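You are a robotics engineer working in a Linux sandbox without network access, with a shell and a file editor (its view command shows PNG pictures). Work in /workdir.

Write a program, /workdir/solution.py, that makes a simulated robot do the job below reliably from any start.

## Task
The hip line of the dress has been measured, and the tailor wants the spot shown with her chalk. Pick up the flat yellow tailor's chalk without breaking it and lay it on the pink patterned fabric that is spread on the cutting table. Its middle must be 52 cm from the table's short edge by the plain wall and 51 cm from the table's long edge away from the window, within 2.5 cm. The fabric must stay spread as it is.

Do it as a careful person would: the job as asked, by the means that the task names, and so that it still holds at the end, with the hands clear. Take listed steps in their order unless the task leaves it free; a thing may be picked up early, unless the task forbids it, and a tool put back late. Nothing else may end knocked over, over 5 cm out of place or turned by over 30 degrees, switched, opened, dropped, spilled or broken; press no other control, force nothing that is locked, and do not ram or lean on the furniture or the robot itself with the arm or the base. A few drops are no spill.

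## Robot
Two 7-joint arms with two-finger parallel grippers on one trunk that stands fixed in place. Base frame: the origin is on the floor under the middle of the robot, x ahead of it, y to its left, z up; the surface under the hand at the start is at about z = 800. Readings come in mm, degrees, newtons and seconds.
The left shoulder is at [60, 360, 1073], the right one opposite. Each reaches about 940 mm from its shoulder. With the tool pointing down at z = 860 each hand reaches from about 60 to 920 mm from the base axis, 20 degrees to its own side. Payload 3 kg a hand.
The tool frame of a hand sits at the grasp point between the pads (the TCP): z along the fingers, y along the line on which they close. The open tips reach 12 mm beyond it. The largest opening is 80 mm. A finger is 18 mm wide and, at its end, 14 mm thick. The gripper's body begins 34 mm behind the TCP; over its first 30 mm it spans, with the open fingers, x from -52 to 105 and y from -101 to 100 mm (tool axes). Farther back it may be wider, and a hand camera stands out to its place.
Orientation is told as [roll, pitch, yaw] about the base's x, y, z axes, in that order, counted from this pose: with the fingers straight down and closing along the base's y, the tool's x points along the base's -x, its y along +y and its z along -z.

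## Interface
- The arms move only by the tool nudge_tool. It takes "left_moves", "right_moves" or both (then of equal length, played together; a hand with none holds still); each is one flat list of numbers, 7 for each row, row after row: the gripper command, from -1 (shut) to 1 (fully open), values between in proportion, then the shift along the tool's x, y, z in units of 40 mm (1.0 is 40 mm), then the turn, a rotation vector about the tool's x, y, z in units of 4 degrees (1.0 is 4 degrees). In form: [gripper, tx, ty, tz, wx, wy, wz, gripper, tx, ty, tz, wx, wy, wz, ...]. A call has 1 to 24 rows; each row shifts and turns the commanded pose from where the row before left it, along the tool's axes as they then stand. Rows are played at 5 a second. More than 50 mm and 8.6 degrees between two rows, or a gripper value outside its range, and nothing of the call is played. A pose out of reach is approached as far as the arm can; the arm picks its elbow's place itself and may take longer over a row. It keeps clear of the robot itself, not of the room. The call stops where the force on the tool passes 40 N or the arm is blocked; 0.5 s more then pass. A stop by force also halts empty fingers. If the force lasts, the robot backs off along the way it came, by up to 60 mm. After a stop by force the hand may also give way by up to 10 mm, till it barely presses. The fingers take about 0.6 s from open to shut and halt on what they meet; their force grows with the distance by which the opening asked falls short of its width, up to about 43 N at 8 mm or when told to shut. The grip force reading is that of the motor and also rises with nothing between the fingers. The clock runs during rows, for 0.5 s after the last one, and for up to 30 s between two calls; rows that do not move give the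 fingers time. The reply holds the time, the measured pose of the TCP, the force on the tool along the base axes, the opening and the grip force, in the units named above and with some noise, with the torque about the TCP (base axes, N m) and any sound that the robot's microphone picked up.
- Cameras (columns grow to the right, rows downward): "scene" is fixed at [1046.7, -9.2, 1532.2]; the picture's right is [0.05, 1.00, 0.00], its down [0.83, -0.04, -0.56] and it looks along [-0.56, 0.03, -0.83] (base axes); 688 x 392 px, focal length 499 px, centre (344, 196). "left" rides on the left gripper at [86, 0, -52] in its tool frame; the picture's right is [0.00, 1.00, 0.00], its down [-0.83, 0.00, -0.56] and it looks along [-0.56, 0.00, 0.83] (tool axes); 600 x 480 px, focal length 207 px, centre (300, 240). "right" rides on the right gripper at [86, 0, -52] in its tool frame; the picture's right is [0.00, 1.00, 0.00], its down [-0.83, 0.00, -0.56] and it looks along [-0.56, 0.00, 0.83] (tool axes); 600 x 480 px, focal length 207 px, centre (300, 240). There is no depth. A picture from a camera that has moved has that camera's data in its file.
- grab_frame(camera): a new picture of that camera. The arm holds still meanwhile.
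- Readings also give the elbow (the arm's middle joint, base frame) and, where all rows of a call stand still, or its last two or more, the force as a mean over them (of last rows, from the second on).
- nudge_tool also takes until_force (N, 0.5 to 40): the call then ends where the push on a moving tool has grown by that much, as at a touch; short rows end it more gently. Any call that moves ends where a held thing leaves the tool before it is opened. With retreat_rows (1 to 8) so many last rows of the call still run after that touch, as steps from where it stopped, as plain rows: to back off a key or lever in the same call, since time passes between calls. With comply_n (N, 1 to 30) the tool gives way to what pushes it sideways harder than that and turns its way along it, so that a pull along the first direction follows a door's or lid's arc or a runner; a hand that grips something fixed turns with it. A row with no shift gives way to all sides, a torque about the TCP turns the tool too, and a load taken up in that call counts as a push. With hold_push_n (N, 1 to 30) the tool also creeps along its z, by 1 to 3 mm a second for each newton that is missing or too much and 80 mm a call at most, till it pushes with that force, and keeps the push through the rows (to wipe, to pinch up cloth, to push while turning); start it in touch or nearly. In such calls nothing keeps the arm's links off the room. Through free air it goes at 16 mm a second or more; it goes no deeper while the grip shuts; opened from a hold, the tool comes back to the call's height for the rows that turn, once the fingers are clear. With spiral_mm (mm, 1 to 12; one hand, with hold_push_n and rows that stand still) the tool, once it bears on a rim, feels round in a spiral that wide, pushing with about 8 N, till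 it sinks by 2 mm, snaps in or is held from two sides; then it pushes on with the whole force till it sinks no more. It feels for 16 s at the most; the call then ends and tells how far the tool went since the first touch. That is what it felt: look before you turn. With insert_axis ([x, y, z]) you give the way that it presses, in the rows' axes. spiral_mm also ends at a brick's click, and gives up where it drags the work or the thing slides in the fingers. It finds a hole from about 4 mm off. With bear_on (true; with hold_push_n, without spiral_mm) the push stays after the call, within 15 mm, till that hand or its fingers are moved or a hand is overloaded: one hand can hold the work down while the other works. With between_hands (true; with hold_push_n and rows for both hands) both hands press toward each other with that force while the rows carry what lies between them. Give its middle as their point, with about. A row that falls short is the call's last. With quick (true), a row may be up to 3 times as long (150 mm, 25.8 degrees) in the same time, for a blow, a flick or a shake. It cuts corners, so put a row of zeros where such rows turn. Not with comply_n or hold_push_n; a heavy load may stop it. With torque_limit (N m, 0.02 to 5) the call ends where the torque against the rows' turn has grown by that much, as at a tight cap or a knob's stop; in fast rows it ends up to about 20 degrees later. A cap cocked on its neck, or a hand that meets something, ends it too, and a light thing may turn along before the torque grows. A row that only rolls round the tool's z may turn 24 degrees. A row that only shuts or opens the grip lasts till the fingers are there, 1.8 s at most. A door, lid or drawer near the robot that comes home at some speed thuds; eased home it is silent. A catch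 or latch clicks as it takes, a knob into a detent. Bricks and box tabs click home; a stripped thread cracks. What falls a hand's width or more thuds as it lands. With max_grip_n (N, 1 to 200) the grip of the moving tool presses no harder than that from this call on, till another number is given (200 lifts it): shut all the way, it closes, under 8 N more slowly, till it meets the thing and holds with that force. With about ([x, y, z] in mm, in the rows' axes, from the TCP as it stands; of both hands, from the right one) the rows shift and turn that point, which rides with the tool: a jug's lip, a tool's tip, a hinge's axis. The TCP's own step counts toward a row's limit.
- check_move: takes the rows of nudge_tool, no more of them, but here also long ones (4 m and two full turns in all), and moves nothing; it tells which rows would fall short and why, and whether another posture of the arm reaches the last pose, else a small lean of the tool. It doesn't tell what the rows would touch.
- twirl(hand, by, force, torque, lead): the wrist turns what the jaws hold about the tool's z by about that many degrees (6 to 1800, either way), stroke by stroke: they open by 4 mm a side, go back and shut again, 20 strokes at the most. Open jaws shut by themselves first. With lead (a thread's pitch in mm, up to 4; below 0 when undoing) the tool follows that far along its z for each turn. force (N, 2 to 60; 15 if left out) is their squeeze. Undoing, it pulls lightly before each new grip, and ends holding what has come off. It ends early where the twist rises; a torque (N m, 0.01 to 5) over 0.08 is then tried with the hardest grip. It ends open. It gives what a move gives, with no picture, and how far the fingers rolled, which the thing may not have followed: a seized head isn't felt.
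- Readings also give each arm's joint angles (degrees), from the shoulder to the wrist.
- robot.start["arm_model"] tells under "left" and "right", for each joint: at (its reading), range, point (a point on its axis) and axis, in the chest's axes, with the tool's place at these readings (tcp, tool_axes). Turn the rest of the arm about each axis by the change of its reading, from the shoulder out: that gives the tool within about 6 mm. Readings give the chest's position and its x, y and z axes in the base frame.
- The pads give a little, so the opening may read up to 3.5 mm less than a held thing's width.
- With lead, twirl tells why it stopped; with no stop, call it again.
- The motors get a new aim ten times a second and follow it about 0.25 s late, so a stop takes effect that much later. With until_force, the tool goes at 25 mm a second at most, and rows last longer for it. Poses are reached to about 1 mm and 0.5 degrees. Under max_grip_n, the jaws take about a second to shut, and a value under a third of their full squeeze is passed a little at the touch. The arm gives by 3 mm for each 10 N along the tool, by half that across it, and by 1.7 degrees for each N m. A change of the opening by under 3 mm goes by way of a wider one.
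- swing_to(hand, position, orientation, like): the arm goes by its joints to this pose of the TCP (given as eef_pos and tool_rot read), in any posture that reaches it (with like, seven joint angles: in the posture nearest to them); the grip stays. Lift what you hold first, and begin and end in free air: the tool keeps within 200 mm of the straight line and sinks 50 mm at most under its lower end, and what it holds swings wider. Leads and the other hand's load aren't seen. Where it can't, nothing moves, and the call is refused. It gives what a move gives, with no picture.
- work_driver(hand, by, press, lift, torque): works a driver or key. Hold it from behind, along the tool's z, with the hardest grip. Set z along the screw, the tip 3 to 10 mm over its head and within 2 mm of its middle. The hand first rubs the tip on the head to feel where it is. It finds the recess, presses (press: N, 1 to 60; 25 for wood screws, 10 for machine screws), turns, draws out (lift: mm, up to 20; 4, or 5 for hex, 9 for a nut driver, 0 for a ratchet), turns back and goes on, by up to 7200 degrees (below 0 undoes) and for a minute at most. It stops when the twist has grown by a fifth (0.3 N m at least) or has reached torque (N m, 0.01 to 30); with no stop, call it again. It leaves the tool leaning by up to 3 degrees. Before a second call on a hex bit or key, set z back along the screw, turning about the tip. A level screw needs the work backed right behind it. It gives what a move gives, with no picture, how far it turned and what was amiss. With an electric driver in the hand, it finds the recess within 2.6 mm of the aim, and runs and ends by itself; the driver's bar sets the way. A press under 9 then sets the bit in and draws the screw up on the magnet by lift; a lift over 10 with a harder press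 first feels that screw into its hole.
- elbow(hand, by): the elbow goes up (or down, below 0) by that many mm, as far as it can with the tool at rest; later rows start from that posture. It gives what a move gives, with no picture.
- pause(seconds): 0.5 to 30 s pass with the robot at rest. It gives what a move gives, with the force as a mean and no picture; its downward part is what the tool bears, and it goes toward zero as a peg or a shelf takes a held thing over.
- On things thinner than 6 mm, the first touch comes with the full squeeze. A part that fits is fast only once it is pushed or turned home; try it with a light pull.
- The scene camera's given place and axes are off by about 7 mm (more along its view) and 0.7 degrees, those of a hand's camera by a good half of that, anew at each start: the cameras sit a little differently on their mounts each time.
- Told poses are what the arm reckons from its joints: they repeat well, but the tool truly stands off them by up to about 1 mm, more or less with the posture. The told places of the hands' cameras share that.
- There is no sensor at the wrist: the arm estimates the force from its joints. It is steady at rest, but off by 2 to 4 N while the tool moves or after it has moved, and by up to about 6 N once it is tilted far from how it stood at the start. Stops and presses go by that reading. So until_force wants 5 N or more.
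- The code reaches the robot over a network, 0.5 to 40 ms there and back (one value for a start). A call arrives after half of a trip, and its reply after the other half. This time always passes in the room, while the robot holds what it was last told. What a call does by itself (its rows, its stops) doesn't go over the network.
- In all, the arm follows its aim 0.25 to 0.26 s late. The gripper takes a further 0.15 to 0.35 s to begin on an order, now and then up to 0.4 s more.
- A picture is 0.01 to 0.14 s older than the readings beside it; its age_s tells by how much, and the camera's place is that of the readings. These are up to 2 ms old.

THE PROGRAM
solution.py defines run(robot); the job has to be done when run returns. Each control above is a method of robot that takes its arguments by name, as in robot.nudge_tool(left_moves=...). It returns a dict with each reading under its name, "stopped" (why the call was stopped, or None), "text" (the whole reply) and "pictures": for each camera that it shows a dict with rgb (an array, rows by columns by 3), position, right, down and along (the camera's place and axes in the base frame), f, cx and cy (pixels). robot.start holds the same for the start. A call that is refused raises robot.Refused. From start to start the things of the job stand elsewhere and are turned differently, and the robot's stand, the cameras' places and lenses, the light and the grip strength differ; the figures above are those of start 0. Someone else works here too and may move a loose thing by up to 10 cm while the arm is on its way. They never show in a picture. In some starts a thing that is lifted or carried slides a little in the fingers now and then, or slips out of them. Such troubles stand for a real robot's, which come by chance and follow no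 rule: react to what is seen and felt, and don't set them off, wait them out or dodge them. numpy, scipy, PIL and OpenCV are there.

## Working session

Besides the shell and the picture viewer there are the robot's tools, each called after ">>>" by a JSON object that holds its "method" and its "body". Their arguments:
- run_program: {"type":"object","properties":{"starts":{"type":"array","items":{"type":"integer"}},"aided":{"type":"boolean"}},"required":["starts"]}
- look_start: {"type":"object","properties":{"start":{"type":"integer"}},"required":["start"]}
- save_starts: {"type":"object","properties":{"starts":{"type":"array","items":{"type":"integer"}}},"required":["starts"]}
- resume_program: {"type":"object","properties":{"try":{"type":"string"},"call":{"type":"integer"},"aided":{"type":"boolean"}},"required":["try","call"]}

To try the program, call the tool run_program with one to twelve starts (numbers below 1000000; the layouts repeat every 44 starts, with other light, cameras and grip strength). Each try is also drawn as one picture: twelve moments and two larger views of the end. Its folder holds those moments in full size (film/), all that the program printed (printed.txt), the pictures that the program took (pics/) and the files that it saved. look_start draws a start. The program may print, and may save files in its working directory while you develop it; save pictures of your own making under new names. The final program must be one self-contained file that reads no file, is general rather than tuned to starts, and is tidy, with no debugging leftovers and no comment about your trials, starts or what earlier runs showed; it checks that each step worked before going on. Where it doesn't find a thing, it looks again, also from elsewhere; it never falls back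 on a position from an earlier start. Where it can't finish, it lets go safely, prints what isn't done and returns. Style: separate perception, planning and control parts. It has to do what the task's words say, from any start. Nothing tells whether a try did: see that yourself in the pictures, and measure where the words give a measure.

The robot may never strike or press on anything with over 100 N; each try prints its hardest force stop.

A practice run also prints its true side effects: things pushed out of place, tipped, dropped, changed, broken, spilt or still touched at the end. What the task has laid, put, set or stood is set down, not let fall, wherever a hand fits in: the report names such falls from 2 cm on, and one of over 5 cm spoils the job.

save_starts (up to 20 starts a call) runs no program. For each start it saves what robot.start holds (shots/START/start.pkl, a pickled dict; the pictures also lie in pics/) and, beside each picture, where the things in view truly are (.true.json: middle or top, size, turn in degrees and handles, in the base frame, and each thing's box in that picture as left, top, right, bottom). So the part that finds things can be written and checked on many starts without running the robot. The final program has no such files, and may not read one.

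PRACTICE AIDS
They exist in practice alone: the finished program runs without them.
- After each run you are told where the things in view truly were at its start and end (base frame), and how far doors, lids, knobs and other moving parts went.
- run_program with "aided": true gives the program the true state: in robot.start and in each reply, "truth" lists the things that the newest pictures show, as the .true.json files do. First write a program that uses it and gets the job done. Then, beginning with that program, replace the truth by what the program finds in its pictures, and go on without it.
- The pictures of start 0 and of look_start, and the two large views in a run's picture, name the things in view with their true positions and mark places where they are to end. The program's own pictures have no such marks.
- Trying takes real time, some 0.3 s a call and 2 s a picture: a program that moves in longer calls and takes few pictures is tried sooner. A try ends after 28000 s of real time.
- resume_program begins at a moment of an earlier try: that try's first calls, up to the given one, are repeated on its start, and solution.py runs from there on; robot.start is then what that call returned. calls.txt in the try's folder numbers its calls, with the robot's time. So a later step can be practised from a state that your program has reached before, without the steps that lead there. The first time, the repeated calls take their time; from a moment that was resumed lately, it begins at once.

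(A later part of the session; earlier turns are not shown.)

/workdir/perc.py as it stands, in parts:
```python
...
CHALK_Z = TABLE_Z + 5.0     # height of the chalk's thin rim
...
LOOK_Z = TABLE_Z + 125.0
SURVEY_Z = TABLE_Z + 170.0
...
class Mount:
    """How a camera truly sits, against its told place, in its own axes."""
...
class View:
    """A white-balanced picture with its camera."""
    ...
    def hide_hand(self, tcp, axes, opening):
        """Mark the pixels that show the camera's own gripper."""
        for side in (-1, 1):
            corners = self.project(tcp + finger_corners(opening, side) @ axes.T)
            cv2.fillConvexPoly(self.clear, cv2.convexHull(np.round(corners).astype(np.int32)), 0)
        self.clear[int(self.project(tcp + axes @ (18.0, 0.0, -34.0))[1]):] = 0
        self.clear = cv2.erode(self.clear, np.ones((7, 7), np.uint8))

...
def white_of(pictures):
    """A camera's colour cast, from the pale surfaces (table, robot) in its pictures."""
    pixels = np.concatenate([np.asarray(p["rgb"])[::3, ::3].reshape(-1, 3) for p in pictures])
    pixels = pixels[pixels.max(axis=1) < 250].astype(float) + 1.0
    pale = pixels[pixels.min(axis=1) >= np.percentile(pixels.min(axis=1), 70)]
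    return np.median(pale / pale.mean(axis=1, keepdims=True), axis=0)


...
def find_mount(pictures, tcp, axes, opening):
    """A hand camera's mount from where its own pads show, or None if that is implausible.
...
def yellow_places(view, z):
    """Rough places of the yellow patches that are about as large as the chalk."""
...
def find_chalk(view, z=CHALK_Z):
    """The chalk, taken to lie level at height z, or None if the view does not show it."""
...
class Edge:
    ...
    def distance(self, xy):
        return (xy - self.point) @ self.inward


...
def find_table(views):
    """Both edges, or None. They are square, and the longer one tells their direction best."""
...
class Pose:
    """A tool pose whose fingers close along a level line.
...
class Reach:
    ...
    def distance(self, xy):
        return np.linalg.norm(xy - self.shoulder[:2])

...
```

>>> {"method": "run_program", "body": {"starts": [4410,4411,4412,4413,4414,4415,4416,4417,4418,4419]}}

```text
start 4410: the program ran to its end; ended at 109 s after 79 calls; force stops 0; side effects: none; picture: runs/020_start4410/film.png
truly, at the start (base frame, mm): yellow tailor chalk middle [797.0, -347.0, 805.0], turned -85.0 degrees; cutting table top [835.0, 168.0, 800.0], turned -90.0 degrees; green tape measure middle [556.0, -310.0, 802.0], its own corners [[517.0, -247.0, 800.0], [571.0, -218.0, 800.0], [553.0, -223.0, 800.0], [499.0, -253.0, 800.0]], 97% lying open; pattern weight middle [680.0, -380.0, 821.0], turned -90.0 degrees; pattern weight middle [700.0, -465.0, 820.0], turned -90.0 degrees; pattern weight middle [810.0, -450.0, 820.0], turned -90.0 degrees; pink wax print fabric middle [909.0, 41.0, 801.0], its own corners [[1187.0, -516.0, 800.0], [1187.0, 597.0, 800.0],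 [1185.0, 597.0, 801.0], [1185.0, -516.0, 801.0]], 50% lying open
truly, at the end (base frame, mm): yellow tailor chalk middle [741.0, -3.0, 805.0], turned -65.0 degrees; cutting table top [835.0, 168.0, 800.0], turned -90.0 degrees; pink wax print fabric middle [909.0, 40.0, 801.0], its own corners [[1187.0, -516.0, 800.0], [1187.0, 597.0, 800.0], [1185.0, 597.0, 801.0], [1185.0, -516.0, 801.0]], 50% lying open; green tape measure middle [556.0, -310.0, 802.0], its own corners [[517.0, -247.0, 800.0], [571.0, -218.0, 800.0], [553.0, -223.0, 800.0], [499.0, -253.0, 800.0]], 97% lying open; pattern weight middle [680.0, -380.0, 820.0], turned -90.0 degrees; curved ruler middle [777.0, 726.0, 801.0], turned -97.0 degrees; pattern weight middle [700.0, -465.0, 820.0], turned -90.0 degrees
The spot is at x = 739, y = 0 mm.
Looking again: the chalk slipped out of the fingers
Looking again: the chalk slipped out of the fingers
The chalk lies on the fabric, 1 mm from the measured spot.

start 4411: the program ran to its end; ended at 81 s after 58 calls; force stops 0; side effects: none; picture: runs/020_start4411/film.png
truly, at the start (base frame, mm): yellow tailor chalk middle [839.0, -164.0, 805.0], turned 94.0 degrees; cutting table top [785.0, 218.0, 800.0], turned -90.0 degrees; green tape measure middle [506.0, -260.0, 802.0], its own corners [[467.0, -197.0, 800.0], [521.0, -168.0, 800.0], [503.0, -173.0, 800.0], [449.0, -203.0, 800.0]], 97% lying open; pattern weight middle [630.0, -330.0, 821.0], turned -90.0 degrees; pattern weight middle [650.0, -415.0, 820.0], turned -90.0 degrees; pink wax print fabric middle [859.0, 90.0, 801.0], its own corners [[1137.0, -466.0, 800.0], [1137.0, 647.0, 800.0], [1135.0, 647.0, 801.0], [1135.0, -466.0, 801.0]], 50% lying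 open; pattern weight middle [760.0, -400.0, 820.0], turned -90.0 degrees
truly, at the end (base frame, mm): yellow tailor chalk middle [689.0, 52.0, 805.0], turned 123.0 degrees; cutting table top [785.0, 218.0, 800.0], turned -90.0 degrees; pink wax print fabric middle [859.0, 90.0, 801.0], its own corners [[1137.0, -466.0, 800.0], [1137.0, 647.0, 800.0], [1135.0, 647.0, 801.0], [1135.0, -466.0, 801.0]], 50% lying open; green tape measure middle [506.0, -260.0, 802.0], its own corners [[467.0, -197.0, 800.0], [521.0, -168.0, 800.0], [503.0, -173.0, 800.0], [449.0, -203.0, 800.0]], 97% lying open; pattern weight middle [630.0, -330.0, 821.0], turned -90.0 degrees; curved ruler middle [727.0, 776.0, 801.0], turned -97.0 degrees; pattern weight middle [650.0, -415.0, 820.0], turned -90.0 degrees; pattern weight middle [760.0, -400.0, 820.0], turned -90.0 degrees
The spot is at x = 691, y = 50 mm.
Looking again: the chalk slipped out of the fingers
The chalk lies on the fabric, 1 mm from the measured spot.

start 4412: the program ran to its end; ended at 49 s after 37 calls; force stops 0; side effects: none; picture: runs/020_start4412/film.png
truly, at the start (base frame, mm): yellow tailor chalk middle [739.0, -137.0, 805.0], turned 69.0 degrees; cutting table top [835.0, 168.0, 800.0], turned -90.0 degrees; green tape measure middle [556.0, -310.0, 802.0], its own corners [[517.0, -247.0, 800.0], [571.0, -219.0, 800.0], [553.0, -223.0, 800.0], [499.0, -254.0, 800.0]], 97% lying open; pattern weight middle [680.0, -380.0, 821.0], turned -90.0 degrees; pattern weight middle [700.0, -465.0, 820.0], turned -90.0 degrees; pattern weight middle [810.0, -450.0, 820.0], turned -90.0 degrees; pink wax print fabric middle [909.0, 40.0, 801.0], its own corners [[1187.0, -516.0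, 800.0], [1187.0, 597.0, 800.0], [1185.0, 597.0, 801.0], [1185.0, -516.0, 801.0]], 50% lying open
truly, at the end (base frame, mm): yellow tailor chalk middle [738.0, 1.0, 805.0], turned 118.0 degrees; cutting table top [835.0, 168.0, 800.0], turned -90.0 degrees; pink wax print fabric middle [909.0, 40.0, 801.0], its own corners [[1187.0, -516.0, 800.0], [1187.0, 597.0, 800.0], [1185.0, 597.0, 801.0], [1185.0, -516.0, 801.0]], 50% lying open; green tape measure middle [556.0, -310.0, 802.0], its own corners [[517.0, -247.0, 800.0], [571.0, -219.0, 800.0], [553.0, -223.0, 800.0], [499.0, -254.0, 800.0]], 97% lying open; pattern weight middle [680.0, -380.0, 821.0], turned -90.0 degrees; curved ruler middle [777.0, 726.0, 801.0], turned -97.0 degrees; clothes brush middle [340.0, 755.0, 816.0], turned -78.0 degrees
The spot is at x = 738, y = 1 mm.
The chalk lies on the fabric, 2 mm from the measured spot.

start 4413: the program ran to its end; ended at 97 s after 76 calls; force stops 0; side effects: none; picture: runs/020_start4413/film.png
truly, at the start (base frame, mm): yellow tailor chalk middle [853.0, -86.0, 806.0], turned 126.0 degrees; cutting table top [885.0, 218.0, 800.0], turned -90.0 degrees; green tape measure middle [606.0, -260.0, 802.0], its own corners [[567.0, -197.0, 800.0], [621.0, -168.0, 800.0], [603.0, -173.0, 800.0], [549.0, -203.0, 800.0]], 97% lying open; pattern weight middle [730.0, -330.0, 821.0], turned -90.0 degrees; pattern weight middle [750.0, -415.0, 820.0], turned -90.0 degrees; pattern weight middle [860.0, -400.0, 820.0], turned -90.0 degrees
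truly, at the end (base frame, mm): yellow tailor chalk middle [786.0, 48.0, 805.0], turned 179.0 degrees; cutting table top [885.0, 218.0, 800.0], turned -90.0 degrees; pink wax print fabric middle [959.0, 90.0, 801.0], its own corners [[1237.0, -466.0, 800.0], [1237.0, 647.0, 800.0], [1234.0, 647.0, 801.0], [1235.0, -466.0, 801.0]], 50% lying open; green tape measure middle [606.0, -260.0, 802.0], its own corners [[567.0, -197.0, 800.0], [621.0, -168.0, 800.0], [603.0, -173.0, 800.0], [549.0, -203.0, 800.0]], 97% lying open; pattern weight middle [730.0, -330.0, 821.0], turned -90.0 degrees; pattern weight middle [750.0, -415.0, 820.0], turned -90.0 degrees; pattern weight middle [860.0, -400.0, 820.0], turned -90.0 degrees
The spot is at x = 789, y = 48 mm.
Looking again: the chalk slipped out of the fingers
Looking again: the chalk slipped out of the fingers
The chalk lies on the fabric, 1 mm from the measured spot.

start 4414: the program ran to its end; ended at 25 s after 22 calls; force stops 0; side effects: none; picture: runs/020_start4414/film.png
truly, at the start (base frame, mm): yellow tailor chalk middle [782.0, -22.0, 805.0], turned 43.0 degrees; cutting table top [885.0, 218.0, 800.0], turned -90.0 degrees; green tape measure middle [606.0, -260.0, 802.0], its own corners [[567.0, -197.0, 800.0], [621.0, -168.0, 800.0], [603.0, -173.0, 800.0], [549.0, -203.0, 800.0]], 97% lying open; pattern weight middle [730.0, -330.0, 821.0], turned -90.0 degrees; pattern weight middle [750.0, -415.0, 820.0], turned -90.0 degrees; pattern weight middle [860.0, -400.0, 820.0], turned -90.0 degrees
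truly, at the end (base frame, mm): yellow tailor chalk middle [782.0, -22.0, 805.0], turned 43.0 degrees; cutting table top [885.0, 218.0, 800.0], turned -90.0 degrees; clothes brush middle [390.0, 805.0, 816.0], turned -78.0 degrees
The spot is at x = 784, y = 50 mm.
Looking again: the right hand fell short of its aim
Looking again: the right hand fell short of its aim
Looking again: the right hand fell short of its aim
Looking again: the right hand fell short of its aim
Looking again: the right hand fell short of its aim
Looking again: the right hand fell short of its aim
Looking again: the right hand fell short of its aim
Looking again: the right hand fell short of its aim
Looking again: the right hand fell short of its aim
Looking again: the right hand fell short of its aim
Looking again: the right hand fell short of its aim
Looking again: the right hand fell short of its aim
Looking again: the right hand fell short of its aim
Not done: the chalk has not been laid on its spot (the chalk is not on its spot after repeated attempts).

start 4415: the program ran to its end; ended at 53 s after 37 calls; force stops 0; side effects: none; picture: runs/020_start4415/film.png
truly, at the start (base frame, mm): yellow tailor chalk middle [715.0, -51.0, 805.0], turned -135.0 degrees; cutting table top [885.0, 218.0, 800.0], turned -90.0 degrees; green tape measure middle [606.0, -260.0, 802.0], its own corners [[567.0, -197.0, 800.0], [621.0, -169.0, 800.0], [603.0, -173.0, 800.0], [549.0, -204.0, 800.0]], 97% lying open; pattern weight middle [730.0, -330.0, 821.0], turned -90.0 degrees; pattern weight middle [750.0, -415.0, 820.0], turned -90.0 degrees; pink wax print fabric middle [959.0, 90.0, 801.0], its own corners [[1237.0, -466.0, 800.0], [1237.0, 647.0, 800.0],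 [1235.0, 647.0, 801.0], [1235.0, -466.0, 801.0]], 50% lying open; pattern weight middle [860.0, -400.0, 820.0], turned -90.0 degrees
truly, at the end (base frame, mm): yellow tailor chalk middle [789.0, 47.0, 805.0], turned -53.0 degrees; cutting table top [885.0, 218.0, 800.0], turned -90.0 degrees; pink wax print fabric middle [959.0, 90.0, 801.0], its own corners [[1237.0, -466.0, 800.0], [1237.0, 647.0, 800.0], [1235.0, 647.0, 801.0], [1235.0, -466.0, 801.0]], 50% lying open; green tape measure middle [606.0, -260.0, 802.0], its own corners [[567.0, -197.0, 800.0], [621.0, -169.0, 800.0], [603.0, -173.0, 800.0], [549.0, -204.0, 800.0]], 97% lying open; pattern weight middle [730.0, -330.0, 821.0], turned -90.0 degrees; pattern weight middle [750.0, -415.0, 820.0], turned -90.0 degrees; pattern weight middle [860.0, -400.0, 820.0], turned -90.0 degrees
The spot is at x = 787, y = 48 mm.
The chalk lies on the fabric, 0 mm from the measured spot.

start 4416: the program ran to its end; ended at 131 s after 96 calls; force stops 0; side effects: none; picture: runs/020_start4416/film.png
truly, at the start (base frame, mm): yellow tailor chalk middle [784.0, -119.0, 805.0], turned -35.0 degrees; cutting table top [935.0, 218.0, 800.0], turned -90.0 degrees; green tape measure middle [656.0, -260.0, 802.0], its own corners [[617.0, -197.0, 800.0], [671.0, -168.0, 800.0], [653.0, -173.0, 800.0], [599.0, -203.0, 800.0]], 97% lying open; pattern weight middle [780.0, -330.0, 821.0], turned -90.0 degrees; pattern weight middle [800.0, -415.0, 820.0], turned -90.0 degrees
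truly, at the end (base frame, mm): yellow tailor chalk middle [841.0, 50.0, 805.0], turned 7.0 degrees; cutting table top [935.0, 218.0, 800.0], turned -90.0 degrees; green tape measure middle [656.0, -260.0, 802.0], its own corners [[617.0, -197.0, 800.0], [671.0, -168.0, 800.0], [653.0, -173.0, 800.0], [599.0, -203.0, 800.0]], 97% lying open; pink wax print fabric middle [1009.0, 90.0, 801.0], its own corners [[1287.0, -466.0, 800.0], [1285.0, 646.0, 800.0], [1283.0, 646.0, 801.0], [1285.0, -466.0, 801.0]], 50% lying open; pattern weight middle [780.0, -330.0, 821.0], turned -90.0 degrees; pattern weight middle [800.0, -415.0, 820.0], turned -90.0 degrees; pattern weight middle [910.0, -400.0, 820.0], turned -90.0 degrees
The spot is at x = 839, y = 49 mm.
Looking again: the chalk slipped out of the fingers
The chalk lies on the fabric, 2 mm from the measured spot.

start 4417: the program ran to its end; ended at 50 s after 37 calls; force stops 0; side effects: none; picture: runs/020_start4417/film.png
truly, at the start (base frame, mm): yellow tailor chalk middle [665.0, -182.0, 805.0], turned 54.0 degrees; cutting table top [785.0, 218.0, 800.0], turned -90.0 degrees; green tape measure middle [506.0, -260.0, 802.0], its own corners [[467.0, -197.0, 800.0], [521.0, -168.0, 800.0], [503.0, -173.0, 800.0], [449.0, -203.0, 800.0]], 97% lying open; pattern weight middle [630.0, -330.0, 821.0], turned -90.0 degrees; pattern weight middle [650.0, -415.0, 820.0], turned -90.0 degrees; pattern weight middle [760.0, -400.0, 820.0], turned -90.0 degrees; pink wax print fabric middle [859.0, 91.0, 801.0], its own corners [[1137.0, -466.0, 800.0], [1137.0, 647.0, 800.0], [1135.0, 647.0, 801.0], [1135.0, -466.0, 801.0]], 50% lying open
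truly, at the end (base frame, mm): yellow tailor chalk middle [694.0, 51.0, 805.0], turned 63.0 degrees; cutting table top [785.0, 218.0, 800.0], turned -90.0 degrees; pink wax print fabric middle [859.0, 91.0, 801.0], its own corners [[1137.0, -466.0, 800.0], [1137.0, 647.0, 800.0], [1135.0, 647.0, 801.0], [1135.0, -466.0, 801.0]], 50% lying open; green tape measure middle [506.0, -260.0, 802.0], its own corners [[467.0, -197.0, 800.0], [521.0, -168.0, 800.0], [503.0, -173.0, 800.0], [449.0, -203.0, 800.0]], 97% lying open; pattern weight middle [630.0, -330.0, 821.0], turned -90.0 degrees; curved ruler middle [727.0, 776.0, 801.0], turned -97.0 degrees; pattern weight middle [650.0, -415.0, 820.0], turned -90.0 degrees; pattern weight middle [760.0, -400.0, 820.0], turned -90.0 degrees
The spot is at x = 692, y = 48 mm.
The chalk lies on the fabric, 1 mm from the measured spot.

start 4418: the program ran to its end; ended at 81 s after 58 calls; force stops 0; side effects: none; picture: runs/020_start4418/film.png
truly, at the start (base frame, mm): yellow tailor chalk middle [760.0, -294.0, 805.0], turned -91.0 degrees; cutting table top [885.0, 168.0, 800.0], turned -90.0 degrees; green tape measure middle [606.0, -310.0, 802.0], its own corners [[567.0, -247.0, 800.0], [621.0, -219.0, 800.0], [603.0, -223.0, 800.0], [549.0, -254.0, 800.0]], 97% lying open; pattern weight middle [730.0, -380.0, 821.0], turned -90.0 degrees; pattern weight middle [750.0, -465.0, 820.0], turned -90.0 degrees; pattern weight middle [860.0, -450.0, 820.0], turned -90.0 degrees
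truly, at the end (base frame, mm): yellow tailor chalk middle [793.0, -4.0, 805.0], turned -62.0 degrees; cutting table top [885.0, 168.0, 800.0], turned -90.0 degrees; pink wax print fabric middle [959.0, 40.0, 801.0], its own corners [[1237.0, -516.0, 800.0], [1237.0, 597.0, 800.0], [1235.0, 597.0, 801.0], [1235.0, -516.0, 801.0]], 50% lying open; green tape measure middle [606.0, -310.0, 802.0], its own corners [[567.0, -247.0, 800.0], [621.0, -219.0, 800.0], [603.0, -223.0, 800.0], [549.0, -254.0, 800.0]], 97% lying open; pattern weight middle [730.0, -380.0, 821.0], turned -90.0 degrees; clothes brush middle [390.0, 755.0, 816.0], turned -78.0 degrees; curved ruler middle [827.0, 726.0, 801.0], turned -97.0 degrees; pattern weight middle [750.0, -465.0, 820.0], turned -90.0 degrees
The spot is at x = 791, y = -3 mm.
Looking again: the chalk slipped out of the fingers
The chalk lies on the fabric, 3 mm from the measured spot.

start 4419: the program ran to its end; ended at 55 s after 38 calls; force stops 0; side effects: none; picture: runs/020_start4419/film.png
truly, at the start (base frame, mm): yellow tailor chalk middle [890.0, -311.0, 805.0], turned 91.0 degrees; cutting table top [885.0, 218.0, 800.0], turned -90.0 degrees; green tape measure middle [606.0, -260.0, 802.0], its own corners [[567.0, -197.0, 800.0], [621.0, -169.0, 800.0], [603.0, -173.0, 800.0], [549.0, -204.0, 800.0]], 97% lying open; pattern weight middle [730.0, -330.0, 821.0], turned -90.0 degrees; pattern weight middle [750.0, -415.0, 820.0], turned -90.0 degrees; pattern weight middle [860.0, -400.0, 820.0], turned -90.0 degrees
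truly, at the end (base frame, mm): yellow tailor chalk middle [788.0, 50.0, 805.0], turned 105.0 degrees; cutting table top [885.0, 218.0, 800.0], turned -90.0 degrees; pink wax print fabric middle [959.0, 90.0, 801.0], its own corners [[1237.0, -466.0, 800.0], [1237.0, 647.0, 800.0], [1235.0, 647.0, 801.0], [1235.0, -466.0, 801.0]], 50% lying open; green tape measure middle [606.0, -260.0, 802.0], its own corners [[567.0, -197.0, 800.0], [621.0, -169.0, 800.0], [603.0, -173.0, 800.0], [549.0, -204.0, 800.0]], 97% lying open; pattern weight middle [730.0, -330.0, 821.0], turned -90.0 degrees; pattern weight middle [750.0, -415.0, 820.0], turned -90.0 degrees; pattern weight middle [860.0, -400.0, 820.0], turned -90.0 degrees
The spot is at x = 789, y = 47 mm.
The chalk lies on the fabric, 1 mm from the measured spot.
```

```bash
cd /workdir && cut -c1-400 runs/020_start4414/calls.txt; ls runs/020_start4414/pics; cat src/z_debug.py; cat build.sh; cat replay.py | head -60
```

```text
1 2.2 s nudge_tool
2 3.9 s nudge_tool
3 3.9 s grab_frame
4 6.4 s nudge_tool
5 6.5 s grab_frame
6 9.0 s nudge_tool
7 9.0 s grab_frame
8 11.5 s nudge_tool
9 11.6 s grab_frame
10 16.9 s nudge_tool
11 17.6 s nudge_tool
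12 18.3 s nudge_tool
13 19.0 s nudge_tool
14 19.7 s nudge_tool
15 20.4 s nudge_tool
16 21.2 s nudge_tool
17 21.9 s nudge_tool
18 22.6 s nudge_tool
19 23.3 s nudge_tool
20 24.1 s nudge_tool
21 24.8 s nudge_tool
22 25.5 s nudge_tool
000_left.json
000_left.png
000_right.json
000_right.png
000_scene.json
000_scene.png
003_right.json
003_right.png
006_right.json
006_right.png
008_right.json
008_right.png
011_right.json
011_right.png

_run=run
def run(robot):
    import pickle,time
    log=[];txt=open('trace.txt','w')
    class W:
        start=robot.start; Refused=robot.Refused
        def __getattr__(s,n):
            def f(**k):
                r=getattr(robot,n)(**k); log.append((n,k,r))
                h='left' if 'left_moves' in k else 'right'
                T={t['name']:t for t in r.get('truth',[])}; c=T.get('yellow tailor chalk'); fb=T.get('pink wax print fabric')
                if n=='nudge_tool':
                    print(len(log),r['t'],h[0],len(k[h+'_moves'])//7,k.get('until_force',''),r[h+'_eef_pos'],r[h+'_tool_rot'],'F',r[h+'_wrist_force'],'w',r[h+'_width'],r[h+'_grip_force'],'el',r[h+'_elbow'][1],(r['stopped'] or '')[11:70].replace('(right hand): the force on the tool',''),r.get('sound',''),file=txt,flush=True)
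                else: print(len(log),n,r['text'][:150],c and (c['centre'],c['yaw'],c['tilt']),fb and fb['top_z'],file=txt,flush=True)
                return r
            return f
    try: EXTRA(W())
    finally:
        print('DBG min elbow y',min(r['right_elbow'][1] for n,k,r in log if 'right_elbow' in r),'leant' if any('leant' in r['text'] for n,k,r in log) else '')
        pickle.dump((robot.start,log),open('log.pkl','wb'))
EXTRA=_run
cat src/a_head.py src/b_perc.py src/c_plan.py src/d_ctl.py > perc.py
cat perc.py "$@" > solution.py
import pickle,numpy as np
from perc import *
class FakeRobot:
    def __init__(s,st): s.start=st
def views(d):
    """yield (call, hand, view, truth chalk) for each hand picture after the survey"""
    st,log=pickle.load(open(d+'/log.pkl','rb'))
    H={n:Hand(FakeRobot(st),n) for n in('left','right')}; shots={'left':[],'right':[]}
    for i,(n,k,r) in enumerate(log):
        if n=='nudge_tool':
            h=H['left' if 'left_moves' in k else 'right']; h.readings=r; h.heading=h.pose.heading
        if n=='grab_frame' and k['camera']!='scene':
            h=H[k['camera']]; p=r['pictures'][h.name]
            if h.mount is None:
                shots[h.name].append(p)
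                if len(shots[h.name])%4==0: h.white,h.mount=white_of(shots[h.name]),find_mount(shots[h.name],*h.geometry)
                continue
            T={t['name']:t for t in r.get('truth',[])}
            yield i+1,h,h.view_of(p,h.geometry),T.get('yellow tailor chalk')
if __name__=='__main__':
    import sys
    for d in sys.argv[1:]:
        out=[]
        for c,h,v,t in views(d):
            z=t['centre'][2]; ch=find_chalk(v,z); tm=np.array(t['centre'][:2])-2.9*direction(t['yaw'])
            out.append(f"{c}:None" if ch is None else f"{c}:{np.linalg.norm(ch.middle-tm):.1f}/{wrap(ch.corner-t['yaw'],120):.0f}/{ch.size:.2f}/{ch.support:.2f}")
        print(d,' '.join(out))
```

View /workdir/runs/020_start4414/film.png

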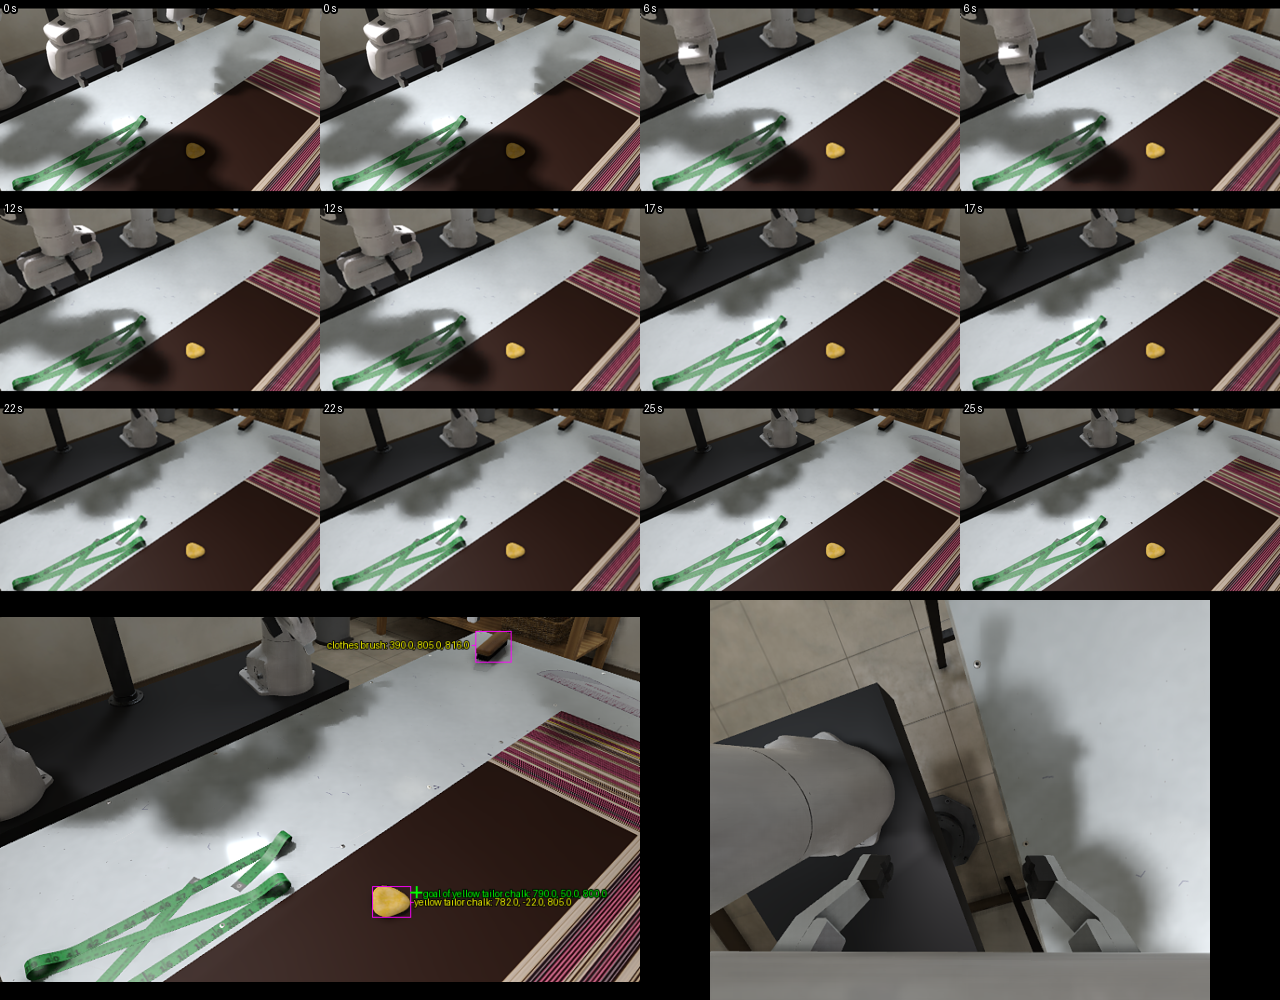

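```bash
cd /workdir && cat runs/020_start4414/pics/003_right.json; echo; cat pics.py; cat > sv.py <<'EOF'
import json,glob,sys,numpy as np
from PIL import Image
from perc import *
def load(f):
    j=json.load(open(f[:-4]+'.json')); j['rgb']=np.array(Image.open(f).convert('RGB')); return j
if __name__=='__main__':
    fs=sorted(glob.glob(sys.argv[1]+'/pics/*_right.png'))[1:5]
    Image.fromarray(np.vstack([np.hstack([load(f)['rgb'] for f in fs[i:i+2]]) for i in (0,2)])).save('/tmp/sv.png')
EOF
python3 sv.py runs/020_start4414
```

```text
{"position": [391.0, -207.8, 1022.1], "right": [-0.0007, 1.0, -0.0005], "down": [0.8263, 0.0009, 0.5633], "along": [0.5633, 0.0, -0.8263], "f": 206.6, "cx": 300.0, "cy": 240.0, "age_s": 0.124}
import pickle,sys,numpy as np
from PIL import Image
out=sys.argv[1]; ims=[]
for a in sys.argv[2:]:
    d,cs=a.split(':'); s,log=pickle.load(open('runs/'+d+'/log.pkl','rb'))
    for c in cs.split(','):
        p=log[int(c)-1][2]['pictures']; im=np.asarray(list(p.values())[0]['rgb']).astype(np.uint8)
        ims.append(Image.fromarray(im).resize((600,480)))
cols=min(3,len(ims)); rows=-(-len(ims)//cols)
M=Image.new('RGB',(600*cols,480*rows))
for i,im in enumerate(ims): M.paste(im,(600*(i%cols),480*(i//cols)))
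M.resize((int(M.width*.8),int(M.height*.8))).save(out)
```

View /tmp/sv.png

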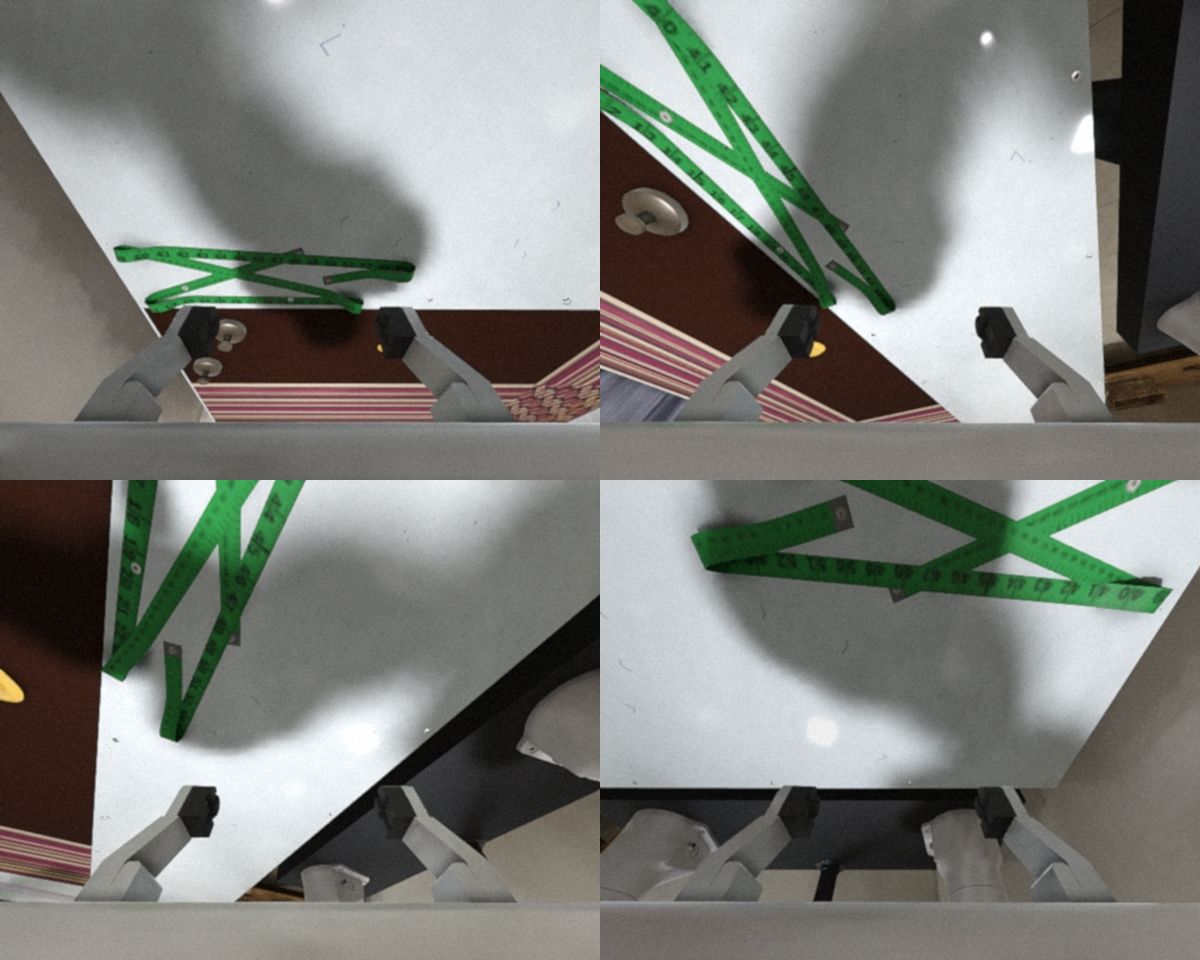

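```bash
cd /workdir && cat > sv.py <<'EOF'
import json,glob,sys,numpy as np
from PIL import Image
from perc import *
def load(f):
    j=json.load(open(f[:-4]+'.json')); j['rgb']=np.array(Image.open(f).convert('RGB')); return j
def cam(p): return np.array([p['right'],p['down'],p['along']]).T
def survey(d):
    fs=sorted(glob.glob(d+'/pics/*_right.png'))[1:5]
    P=[load(f) for f in fs]
    tcp=np.mean([P[0]['position'],P[3]['position']],axis=0); tcp[2]=SURVEY_Z
    G=[(tcp,Pose(tcp,h).axes,80.0) for h in (-180,-120,-60,0)]
    w=white_of(P); m=find_mount(P,*G[-1]); V=[]
    for p,g in zip(P,G):
        v=View(p,w,m); v.hide_hand(*g); V.append(v)
    return V
if __name__=='__main__':
    for d in sys.argv[1:]:
        V=survey(d); t=find_table(V)
        out=[]
        for v in V:
            c=find_chalk(v)
            out.append('-' if c is None else f"{np.round(c.middle)} s{c.size:.2f} u{c.support:.2f} L{t.long_edge.distance(c.middle):.0f}")
        print(d[5:],' | '.join(out),flush=True)
EOF
python3 sv.py runs/020_start4414 runs/017_* runs/018_* runs/019_* runs/020_*
```

```text
020_start4414 - | - | [217. 427.] s1.24 u0.47 L-50 | -
017_start20 [738. -91.] s1.22 u0.69 L458 | - | [744. -94.] s1.04 u0.61 L464 | -
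017_start21 [ 784. -227.] s1.23 u0.81 L605 | [ 786. -226.] s1.13 u0.92 L606 | - | -
017_start22 [783. -99.] s1.13 u0.69 L504 | - | - | -
017_start23 [ 652. -237.] s0.99 u1.00 L422 | [ 653. -237.] s1.00 u1.00 L423 | [ 654. -236.] s1.00 u1.00 L424 | -
017_start24 - | [664. -81.] s1.02 u0.75 L432 | [664. -80.] s0.99 u1.00 L433 | -
017_start25 [ 828. -214.] s0.98 u0.97 L549 | [ 831. -214.] s1.00 u1.00 L552 | - | -
017_start26 [ 669. -131.] s1.00 u0.97 L439 | [ 670. -132.] s0.98 u0.72 L439 | [ 673. -130.] s0.99 u1.00 L442 | -
017_start27 [ 741. -209.] s1.01 u0.89 L511 | [ 741. -210.] s1.00 u1.00 L512 | [206. 411.] s1.11 u0.50 L-27 | -
017_start28 [ 884. -199.] s1.23 u0.78 L656 | [ 883. -196.] s1.14 u0.89 L654 | - | -
017_start29 [ 894. -259.] s1.06 u1.00 L613 | [ 896. -260.] s1.04 u0.97 L615 | - | -
017_start30 [ 773. -157.] s1.03 u0.97 L443 | [ 771. -156.] s1.03 u0.75 L441 | - | -
017_start31 [ 698. -248.] s0.99 u1.00 L419 | [ 697. -248.] s0.97 u1.00 L418 | - | -
018_start32 [685. -86.] s0.99 u0.69 L455 | [686. -87.] s1.00 u0.58 L456 | - | -
018_start33 [ 695. -144.] s1.03 u0.94 L466 | [ 692. -141.] s1.01 u0.69 L463 | [ 690. -141.] s1.00 u1.00 L460 | -
018_start34 [ 710. -177.] s1.01 u0.97 L430 | [ 708. -176.] s1.01 u0.78 L428 | [ 706. -177.] s0.99 u1.00 L427 | -
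018_start35 [ 917. -300.] s1.06 u0.78 L687 | [ 919. -302.] s1.02 u0.69 L689 | - | -
018_start36 [769. -81.] s1.19 u0.67 L542 | - | - | -
018_start37 [ 735. -113.] s0.98 u1.00 L457 | - | [ 734. -116.] s0.97 u0.64 L456 | -
018_start38 [ 811. -302.] s1.02 u0.92 L530 | [ 813. -303.] s1.02 u1.00 L531 | - | -
018_start39 [ 751. -133.] s0.99 u0.92 L472 | - | [ 750. -132.] s0.94 u0.50 L471 | -
018_start40 [ 852. -150.] s0.98 u0.94 L522 | - | - | -
018_start41 - | [700. -17.] s1.25 u0.72 L471 | [699. -18.] s1.14 u0.78 L471 | -
018_start42 - | - | [720. -81.] s0.99 u1.00 L438 | -
018_start43 [ 884. -251.] s1.09 u0.72 L653 | [ 890. -253.] s1.03 u0.83 L658 | - | -
019_start4400 - | - | - | -
019_start4401 [ 736. -157.] s1.01 u1.00 L507 | [ 735. -154.] s1.03 u0.67 L506 | [ 734. -155.] s1.01 u0.67 L505 | -
019_start4402 [ 883. -135.] s1.11 u0.92 L654 | [ 882. -136.] s1.11 u0.64 L653 | - | -
019_start4403 [ 681. -251.] s1.00 u1.00 L454 | [ 680. -251.] s1.00 u0.97 L454 | [ 679. -250.] s0.96 u0.50 L453 | -
019_start4404 - | - | - | -
019_start4405 [ 803. -166.] s1.17 u0.81 L626 | [ 801. -162.] s1.13 u0.64 L624 | - | -
019_start4406 [ 786. -113.] s1.01 u0.86 L508 | - | - | -
019_start4407 [641.  29.] s1.07 u0.86 L410 | [641.  27.] s1.12 u0.78 L410 | [642.  29.] s1.09 u0.83 L410 | -
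019_start4408 - | [ 889. -325.] s1.11 u0.47 L611 | - | -
019_start4409 [ 805. -257.] s1.02 u0.86 L577 | [ 800. -257.] s1.00 u0.94 L572 | [195. 400.] s1.14 u0.53 L-33 | -
020_start4410 [ 799. -342.] s1.01 u0.83 L567 | [ 799. -341.] s1.00 u0.83 L567 | - | -
020_start4411 [ 832. -165.] s1.11 u0.86 L651 | [ 834. -166.] s1.09 u0.89 L653 | - | -
020_start4412 [ 733. -139.] s1.00 u1.00 L505 | - | [ 734. -140.] s0.99 u0.67 L506 | -
020_start4413 [853. -85.] s1.21 u0.81 L574 | - | [259. 481.] s0.89 u0.47 L-19 | -
020_start4414 - | - | [217. 427.] s1.24 u0.47 L-50 | -
020_start4415 - | [722. -47.] s1.16 u0.56 L445 | [716. -48.] s1.05 u1.00 L439 | -
020_start4416 [ 783. -116.] s1.00 u0.86 L454 | - | - | -
020_start4417 [ 661. -185.] s0.99 u1.00 L481 | [ 662. -185.] s0.99 u1.00 L481 | [ 663. -185.] s0.99 u1.00 L482 | -
020_start4418 [ 758. -291.] s0.98 u0.94 L478 | [ 758. -293.] s0.98 u1.00 L477 | [250. 552.] s1.17 u0.58 L-33 | -
020_start4419 - | [ 897. -314.] s1.23 u0.56 L618 | - | -
```

```bash
cd /workdir && nproc && cat > cv_all.py <<'EOF'
import sys,glob,numpy as np
from sv import *
from multiprocessing import Pool
def job(d):
    V=survey(d); t=find_table(V)
    fs=sorted(glob.glob(d+'/pics/*_right.png')); P=[load(f) for f in fs[1:5]]
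    tcp=np.mean([P[0]['position'],P[3]['position']],axis=0); tcp[2]=SURVEY_Z
    A=Pose(tcp,0).axes; rel=cam(P[3]).T@A; off=A.T@(np.array(P[3]['position'])-tcp)
    w=white_of(P); m=find_mount(P,tcp,A,80.0); out=[]
    for f in fs[5:]:
        p=load(f); A=cam(p)@rel; T=np.array(p['position'])-A@off
        if abs(T[2]-LOOK_Z)>5: continue
        v=View(p,w,m); v.hide_hand(T,A,66 if out else 80); c=find_chalk(v)
        out.append('-' if c is None else f"{np.round(c.middle)} s{c.size:.2f} u{c.support:.2f} n{len(yellow_places(v,CHALK_Z))}")
    p=load(d+'/pics/000_scene.png'); c=find_chalk(View(p,white_of([p]),Mount()))
    out.append('scene '+('-' if c is None else f"{np.round(c.middle)} s{c.size:.2f} u{c.support:.2f}"))
    return d[5:]+' '+' | '.join(out)
if __name__=='__main__':
    with Pool(4) as p:
        for s in p.imap(job,sys.argv[1:]): print(s,flush=True)
EOF
python3 cv_all.py runs/017_* runs/018_* runs/019_* runs/020_*
```

```text
2
017_start20 [744. -93.] s1.01 u1.00 n1 | [775. -39.] s1.01 u1.00 n2 | [791.  -2.] s1.00 u1.00 n2 | scene [747. -88.] s1.03 u1.00
017_start21 [ 784. -228.] s1.03 u1.00 n1 | [690.  50.] s1.02 u1.00 n1 | scene [ 787. -212.] s1.08 u1.00
017_start22 [ 770. -101.] s1.01 u1.00 n1 | [790.  -3.] s1.00 u1.00 n1 | scene [ 757. -110.] s0.92 u1.00
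017_start23 [ 654. -236.] s1.00 u1.00 n1 | [740.  50.] s1.00 u1.00 n1 | scene [ 666. -241.] s0.98 u1.00
017_start24 [662. -78.] s0.99 u1.00 n1 | [741.  45.] s0.99 u1.00 n1 | scene [656. -83.] s1.01 u1.00
017_start25 [ 835. -213.] s1.00 u1.00 n1 | [790.  48.] s1.00 u1.00 n1 | scene [ 836. -216.] s1.01 u1.00
017_start26 [ 673. -128.] s1.00 u1.00 n1 | [741.  -1.] s1.00 u1.00 n1 | scene [ 661. -134.] s0.99 u1.00
017_start27 [ 743. -208.] s1.00 u1.00 n1 | [742.  48.] s1.00 u1.00 n1 | scene [ 727. -228.] s1.07 u0.97
017_start28 [ 877. -199.] s1.04 u1.00 n1 | [739.  48.] s1.02 u1.00 n2 | scene [ 865. -202.] s1.06 u0.97
017_start29 [ 897. -259.] s0.99 u1.00 n1 | [792.  50.] s0.99 u1.00 n1 | scene [ 904. -251.] s1.09 u1.00
017_start30 [ 771. -159.] s1.01 u1.00 n1 | [766.  13.] s1.00 u1.00 n1 | scene [ 780. -161.] s0.95 u1.00
017_start31 [ 701. -250.] s0.99 u1.00 n1 | [ 702. -249.] s0.99 u1.00 n1 | [789.  46.] s1.00 u1.00 n1 | scene [ 712. -240.] s0.98 u1.00
018_start32 [687. -86.] s0.99 u1.00 n1 | [742.  48.] s1.00 u1.00 n1 | scene [674. -73.] s1.00 u1.00
018_start33 [ 687. -143.] s1.00 u1.00 n1 | [741.  50.] s1.00 u1.00 n1 | scene [ 691. -132.] s1.00 u1.00
018_start34 [ 705. -177.] s1.00 u1.00 n1 | [788.  47.] s0.99 u1.00 n1 | scene [ 707. -178.] s1.01 u1.00
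018_start35 [ 916. -302.] s0.99 u1.00 n1 | [741.   0.] s0.99 u1.00 n1 | scene [ 911. -305.] s1.01 u0.97
018_start36 [762. -88.] s1.01 u1.00 n1 | [738.  49.] s1.00 u1.00 n2 | scene [764. -80.] s0.97 u1.00
018_start37 [ 736. -114.] s1.00 u1.00 n1 | [787.  48.] s1.00 u1.00 n1 | scene [ 734. -116.] s0.97 u0.97
018_start38 [ 813. -304.] s0.99 u1.00 n1 | [792.  -3.] s0.99 u1.00 n1 | scene [ 800. -281.] s0.96 u1.00
018_start39 [ 751. -133.] s1.00 u1.00 n1 | [787.  50.] s0.99 u1.00 n1 | scene [ 758. -136.] s0.97 u1.00
018_start40 [ 851. -148.] s0.99 u1.00 n1 | [840.  47.] s0.99 u1.00 n1 | scene [ 862. -142.] s0.98 u1.00
018_start41 [702. -22.] s1.02 u1.00 n1 | [740.  50.] s1.02 u1.00 n2 | scene [689. -13.] s1.05 u0.97
018_start42 [718. -78.] s1.00 u1.00 n1 | [793.  46.] s1.01 u1.00 n1 | scene [714. -84.] s0.99 u0.97
018_start43 [ 890. -253.] s1.00 u1.00 n1 | [744.  50.] s1.00 u1.00 n1 | scene [ 880. -268.] s1.04 u0.89
019_start4400 [795. -47.] s1.01 u1.00 n1 | [686.  47.] s1.00 u1.00 n2 | scene [794. -46.] s1.04 u1.00
019_start4401 [ 733. -156.] s0.99 u1.00 n1 | [740.  48.] s1.00 u1.00 n1 | scene [ 733. -160.] s0.97 u1.00
019_start4402 [ 892. -139.] s1.01 u1.00 n1 | [738.  -2.] s1.01 u1.00 n1 | scene [ 886. -145.] s1.09 u0.78
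019_start4403 [ 680. -253.] s1.00 u1.00 n1 | [737.  48.] s1.00 u1.00 n1 | scene [ 665. -258.] s1.03 u1.00
019_start4404 [802. -41.] s1.03 u1.00 n1 | [739.  50.] s1.03 u1.00 n1 | scene [802. -45.] s1.06 u1.00
019_start4405 [ 794. -164.] s1.01 u1.00 n1 | [688.  50.] s1.01 u1.00 n2 | scene [ 801. -178.] s1.10 u1.00
019_start4406 [ 786. -115.] s0.99 u1.00 n1 | [787.  48.] s1.00 u1.00 n1 | scene [ 788. -106.] s0.98 u0.97
019_start4407 [643.  29.] s1.00 u1.00 n1 | [745.  48.] s1.01 u1.00 n2 | scene [636.  33.] s0.98 u0.92
019_start4408 [ 885. -326.] s1.04 u1.00 n1 | [788.  48.] s1.05 u1.00 n1 | scene [ 886. -322.] s1.09 u1.00
019_start4409 [ 800. -257.] s0.99 u1.00 n1 | [737.  47.] s1.00 u1.00 n1 | scene [ 792. -260.] s0.98 u1.00
020_start4410 [ 797. -343.] s0.99 u1.00 n1 | [ 792. -312.] s0.99 u1.00 n1 | [ 780. -244.] s0.99 u1.00 n1 | [738.  -0.] s0.99 u1.00 n1 | scene [ 817. -339.] s0.98 u1.00
020_start4411 [ 838. -166.] s1.03 u0.97 n1 | [779. -82.] s1.04 u1.00 n1 | [691.  51.] s1.04 u1.00 n1 | scene [ 848. -170.] s1.00 u0.86
020_start4412 [ 737. -139.] s0.99 u1.00 n1 | [738.  -2.] s1.00 u1.00 n1 | scene [ 743. -142.] s0.97 u1.00
020_start4413 [855. -88.] s1.01 u1.00 n1 | [817. -11.] s1.01 u1.00 n2 | [816. -10.] s1.01 u1.00 n2 | [789.  49.] s1.01 u1.00 n2 | scene [856. -97.] s1.04 u1.00
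020_start4414 scene [778.   5.] s1.03 u1.00
020_start4415 [716. -51.] s0.99 u1.00 n1 | [786.  47.] s0.99 u1.00 n1 | scene [708. -36.] s0.94 u1.00
020_start4416 [ 781. -116.] s1.00 u1.00 n1 | [765.  11.] s1.00 u1.00 n1 | scene [ 791. -116.] s0.98 u1.00
020_start4417 [ 663. -185.] s0.99 u1.00 n1 | [693.  47.] s1.00 u1.00 n1 | scene [ 671. -186.] s1.00 u1.00
020_start4418 [ 762. -293.] s1.00 u1.00 n1 | [ 772. -210.] s1.01 u1.00 n1 | [794.  -4.] s1.00 u1.00 n1 | scene [ 762. -295.] s1.00 u1.00
020_start4419 [ 889. -314.] s1.02 u1.00 n1 | [787.  47.] s1.02 u1.00 n1 | scene [ 895. -321.] s1.03 u1.00
```

```bash
cd /workdir && grep -c "slipped" runs/*/printed.txt | grep -v ":0" ; grep -l "nowhere" runs/*/printed.txt; ls runs | sed 's/_start/ /' | awk '{a[$1]=a[$1]" "$2} END{for(k in a) print k":"a[k]}' | sort; grep -n "find_chalk\|yellow_places" src/*.py
```

```text
runs/007_start4/printed.txt:1
runs/008_start4/printed.txt:1
runs/017_start20/printed.txt:1
runs/017_start31/printed.txt:1
runs/020_start4410/printed.txt:2
runs/020_start4411/printed.txt:1
runs/020_start4413/printed.txt:2
runs/020_start4416/printed.txt:1
runs/020_start4418/printed.txt:1
runs/012_start12/printed.txt
runs/016_start17/printed.txt
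002: 1
003: 2
004: 1
005: 0 10 13 16 18 2 3 4 5 7 8 9
006: 16 2 3 4 5 8
007: 2 3 4
008: 16 18 4 7 8
009: 1 12
010: 0 10 13 19 4 8
011: 1 10 12 4
012: 1 12 17
013: 0 18 3 7
014: 1 18 3
015: 0 11 14 3 5 6 8 9
016: 16 17 2
017: 20 21 22 23 24 25 26 27 28 29 30 31
018: 32 33 34 35 36 37 38 39 40 41 42 43
019: 4400 4401 4402 4403 4404 4405 4406 4407 4408 4409
020: 4410 4411 4412 4413 4414 4415 4416 4417 4418 4419
src/b_perc.py:158:def yellow_places(view, z):
src/b_perc.py:169:def find_chalk(view, z=CHALK_Z):
src/b_perc.py:172:    for place in yellow_places(view, z):
src/d_ctl.py:142:        sightings = (find_chalk(view) for view in views)
src/d_ctl.py:208:            chalk = find_chalk(View(picture, white_of([picture]), Mount()))
src/d_ctl.py:221:                chalk = find_chalk(view)
src/d_ctl.py:244:        chalk = find_chalk(self.hand.look())
src/d_ctl.py:288:        chalk = find_chalk(hand.look(), CHALK_Z + hand.pose.position[2] - self.grip_z)
```

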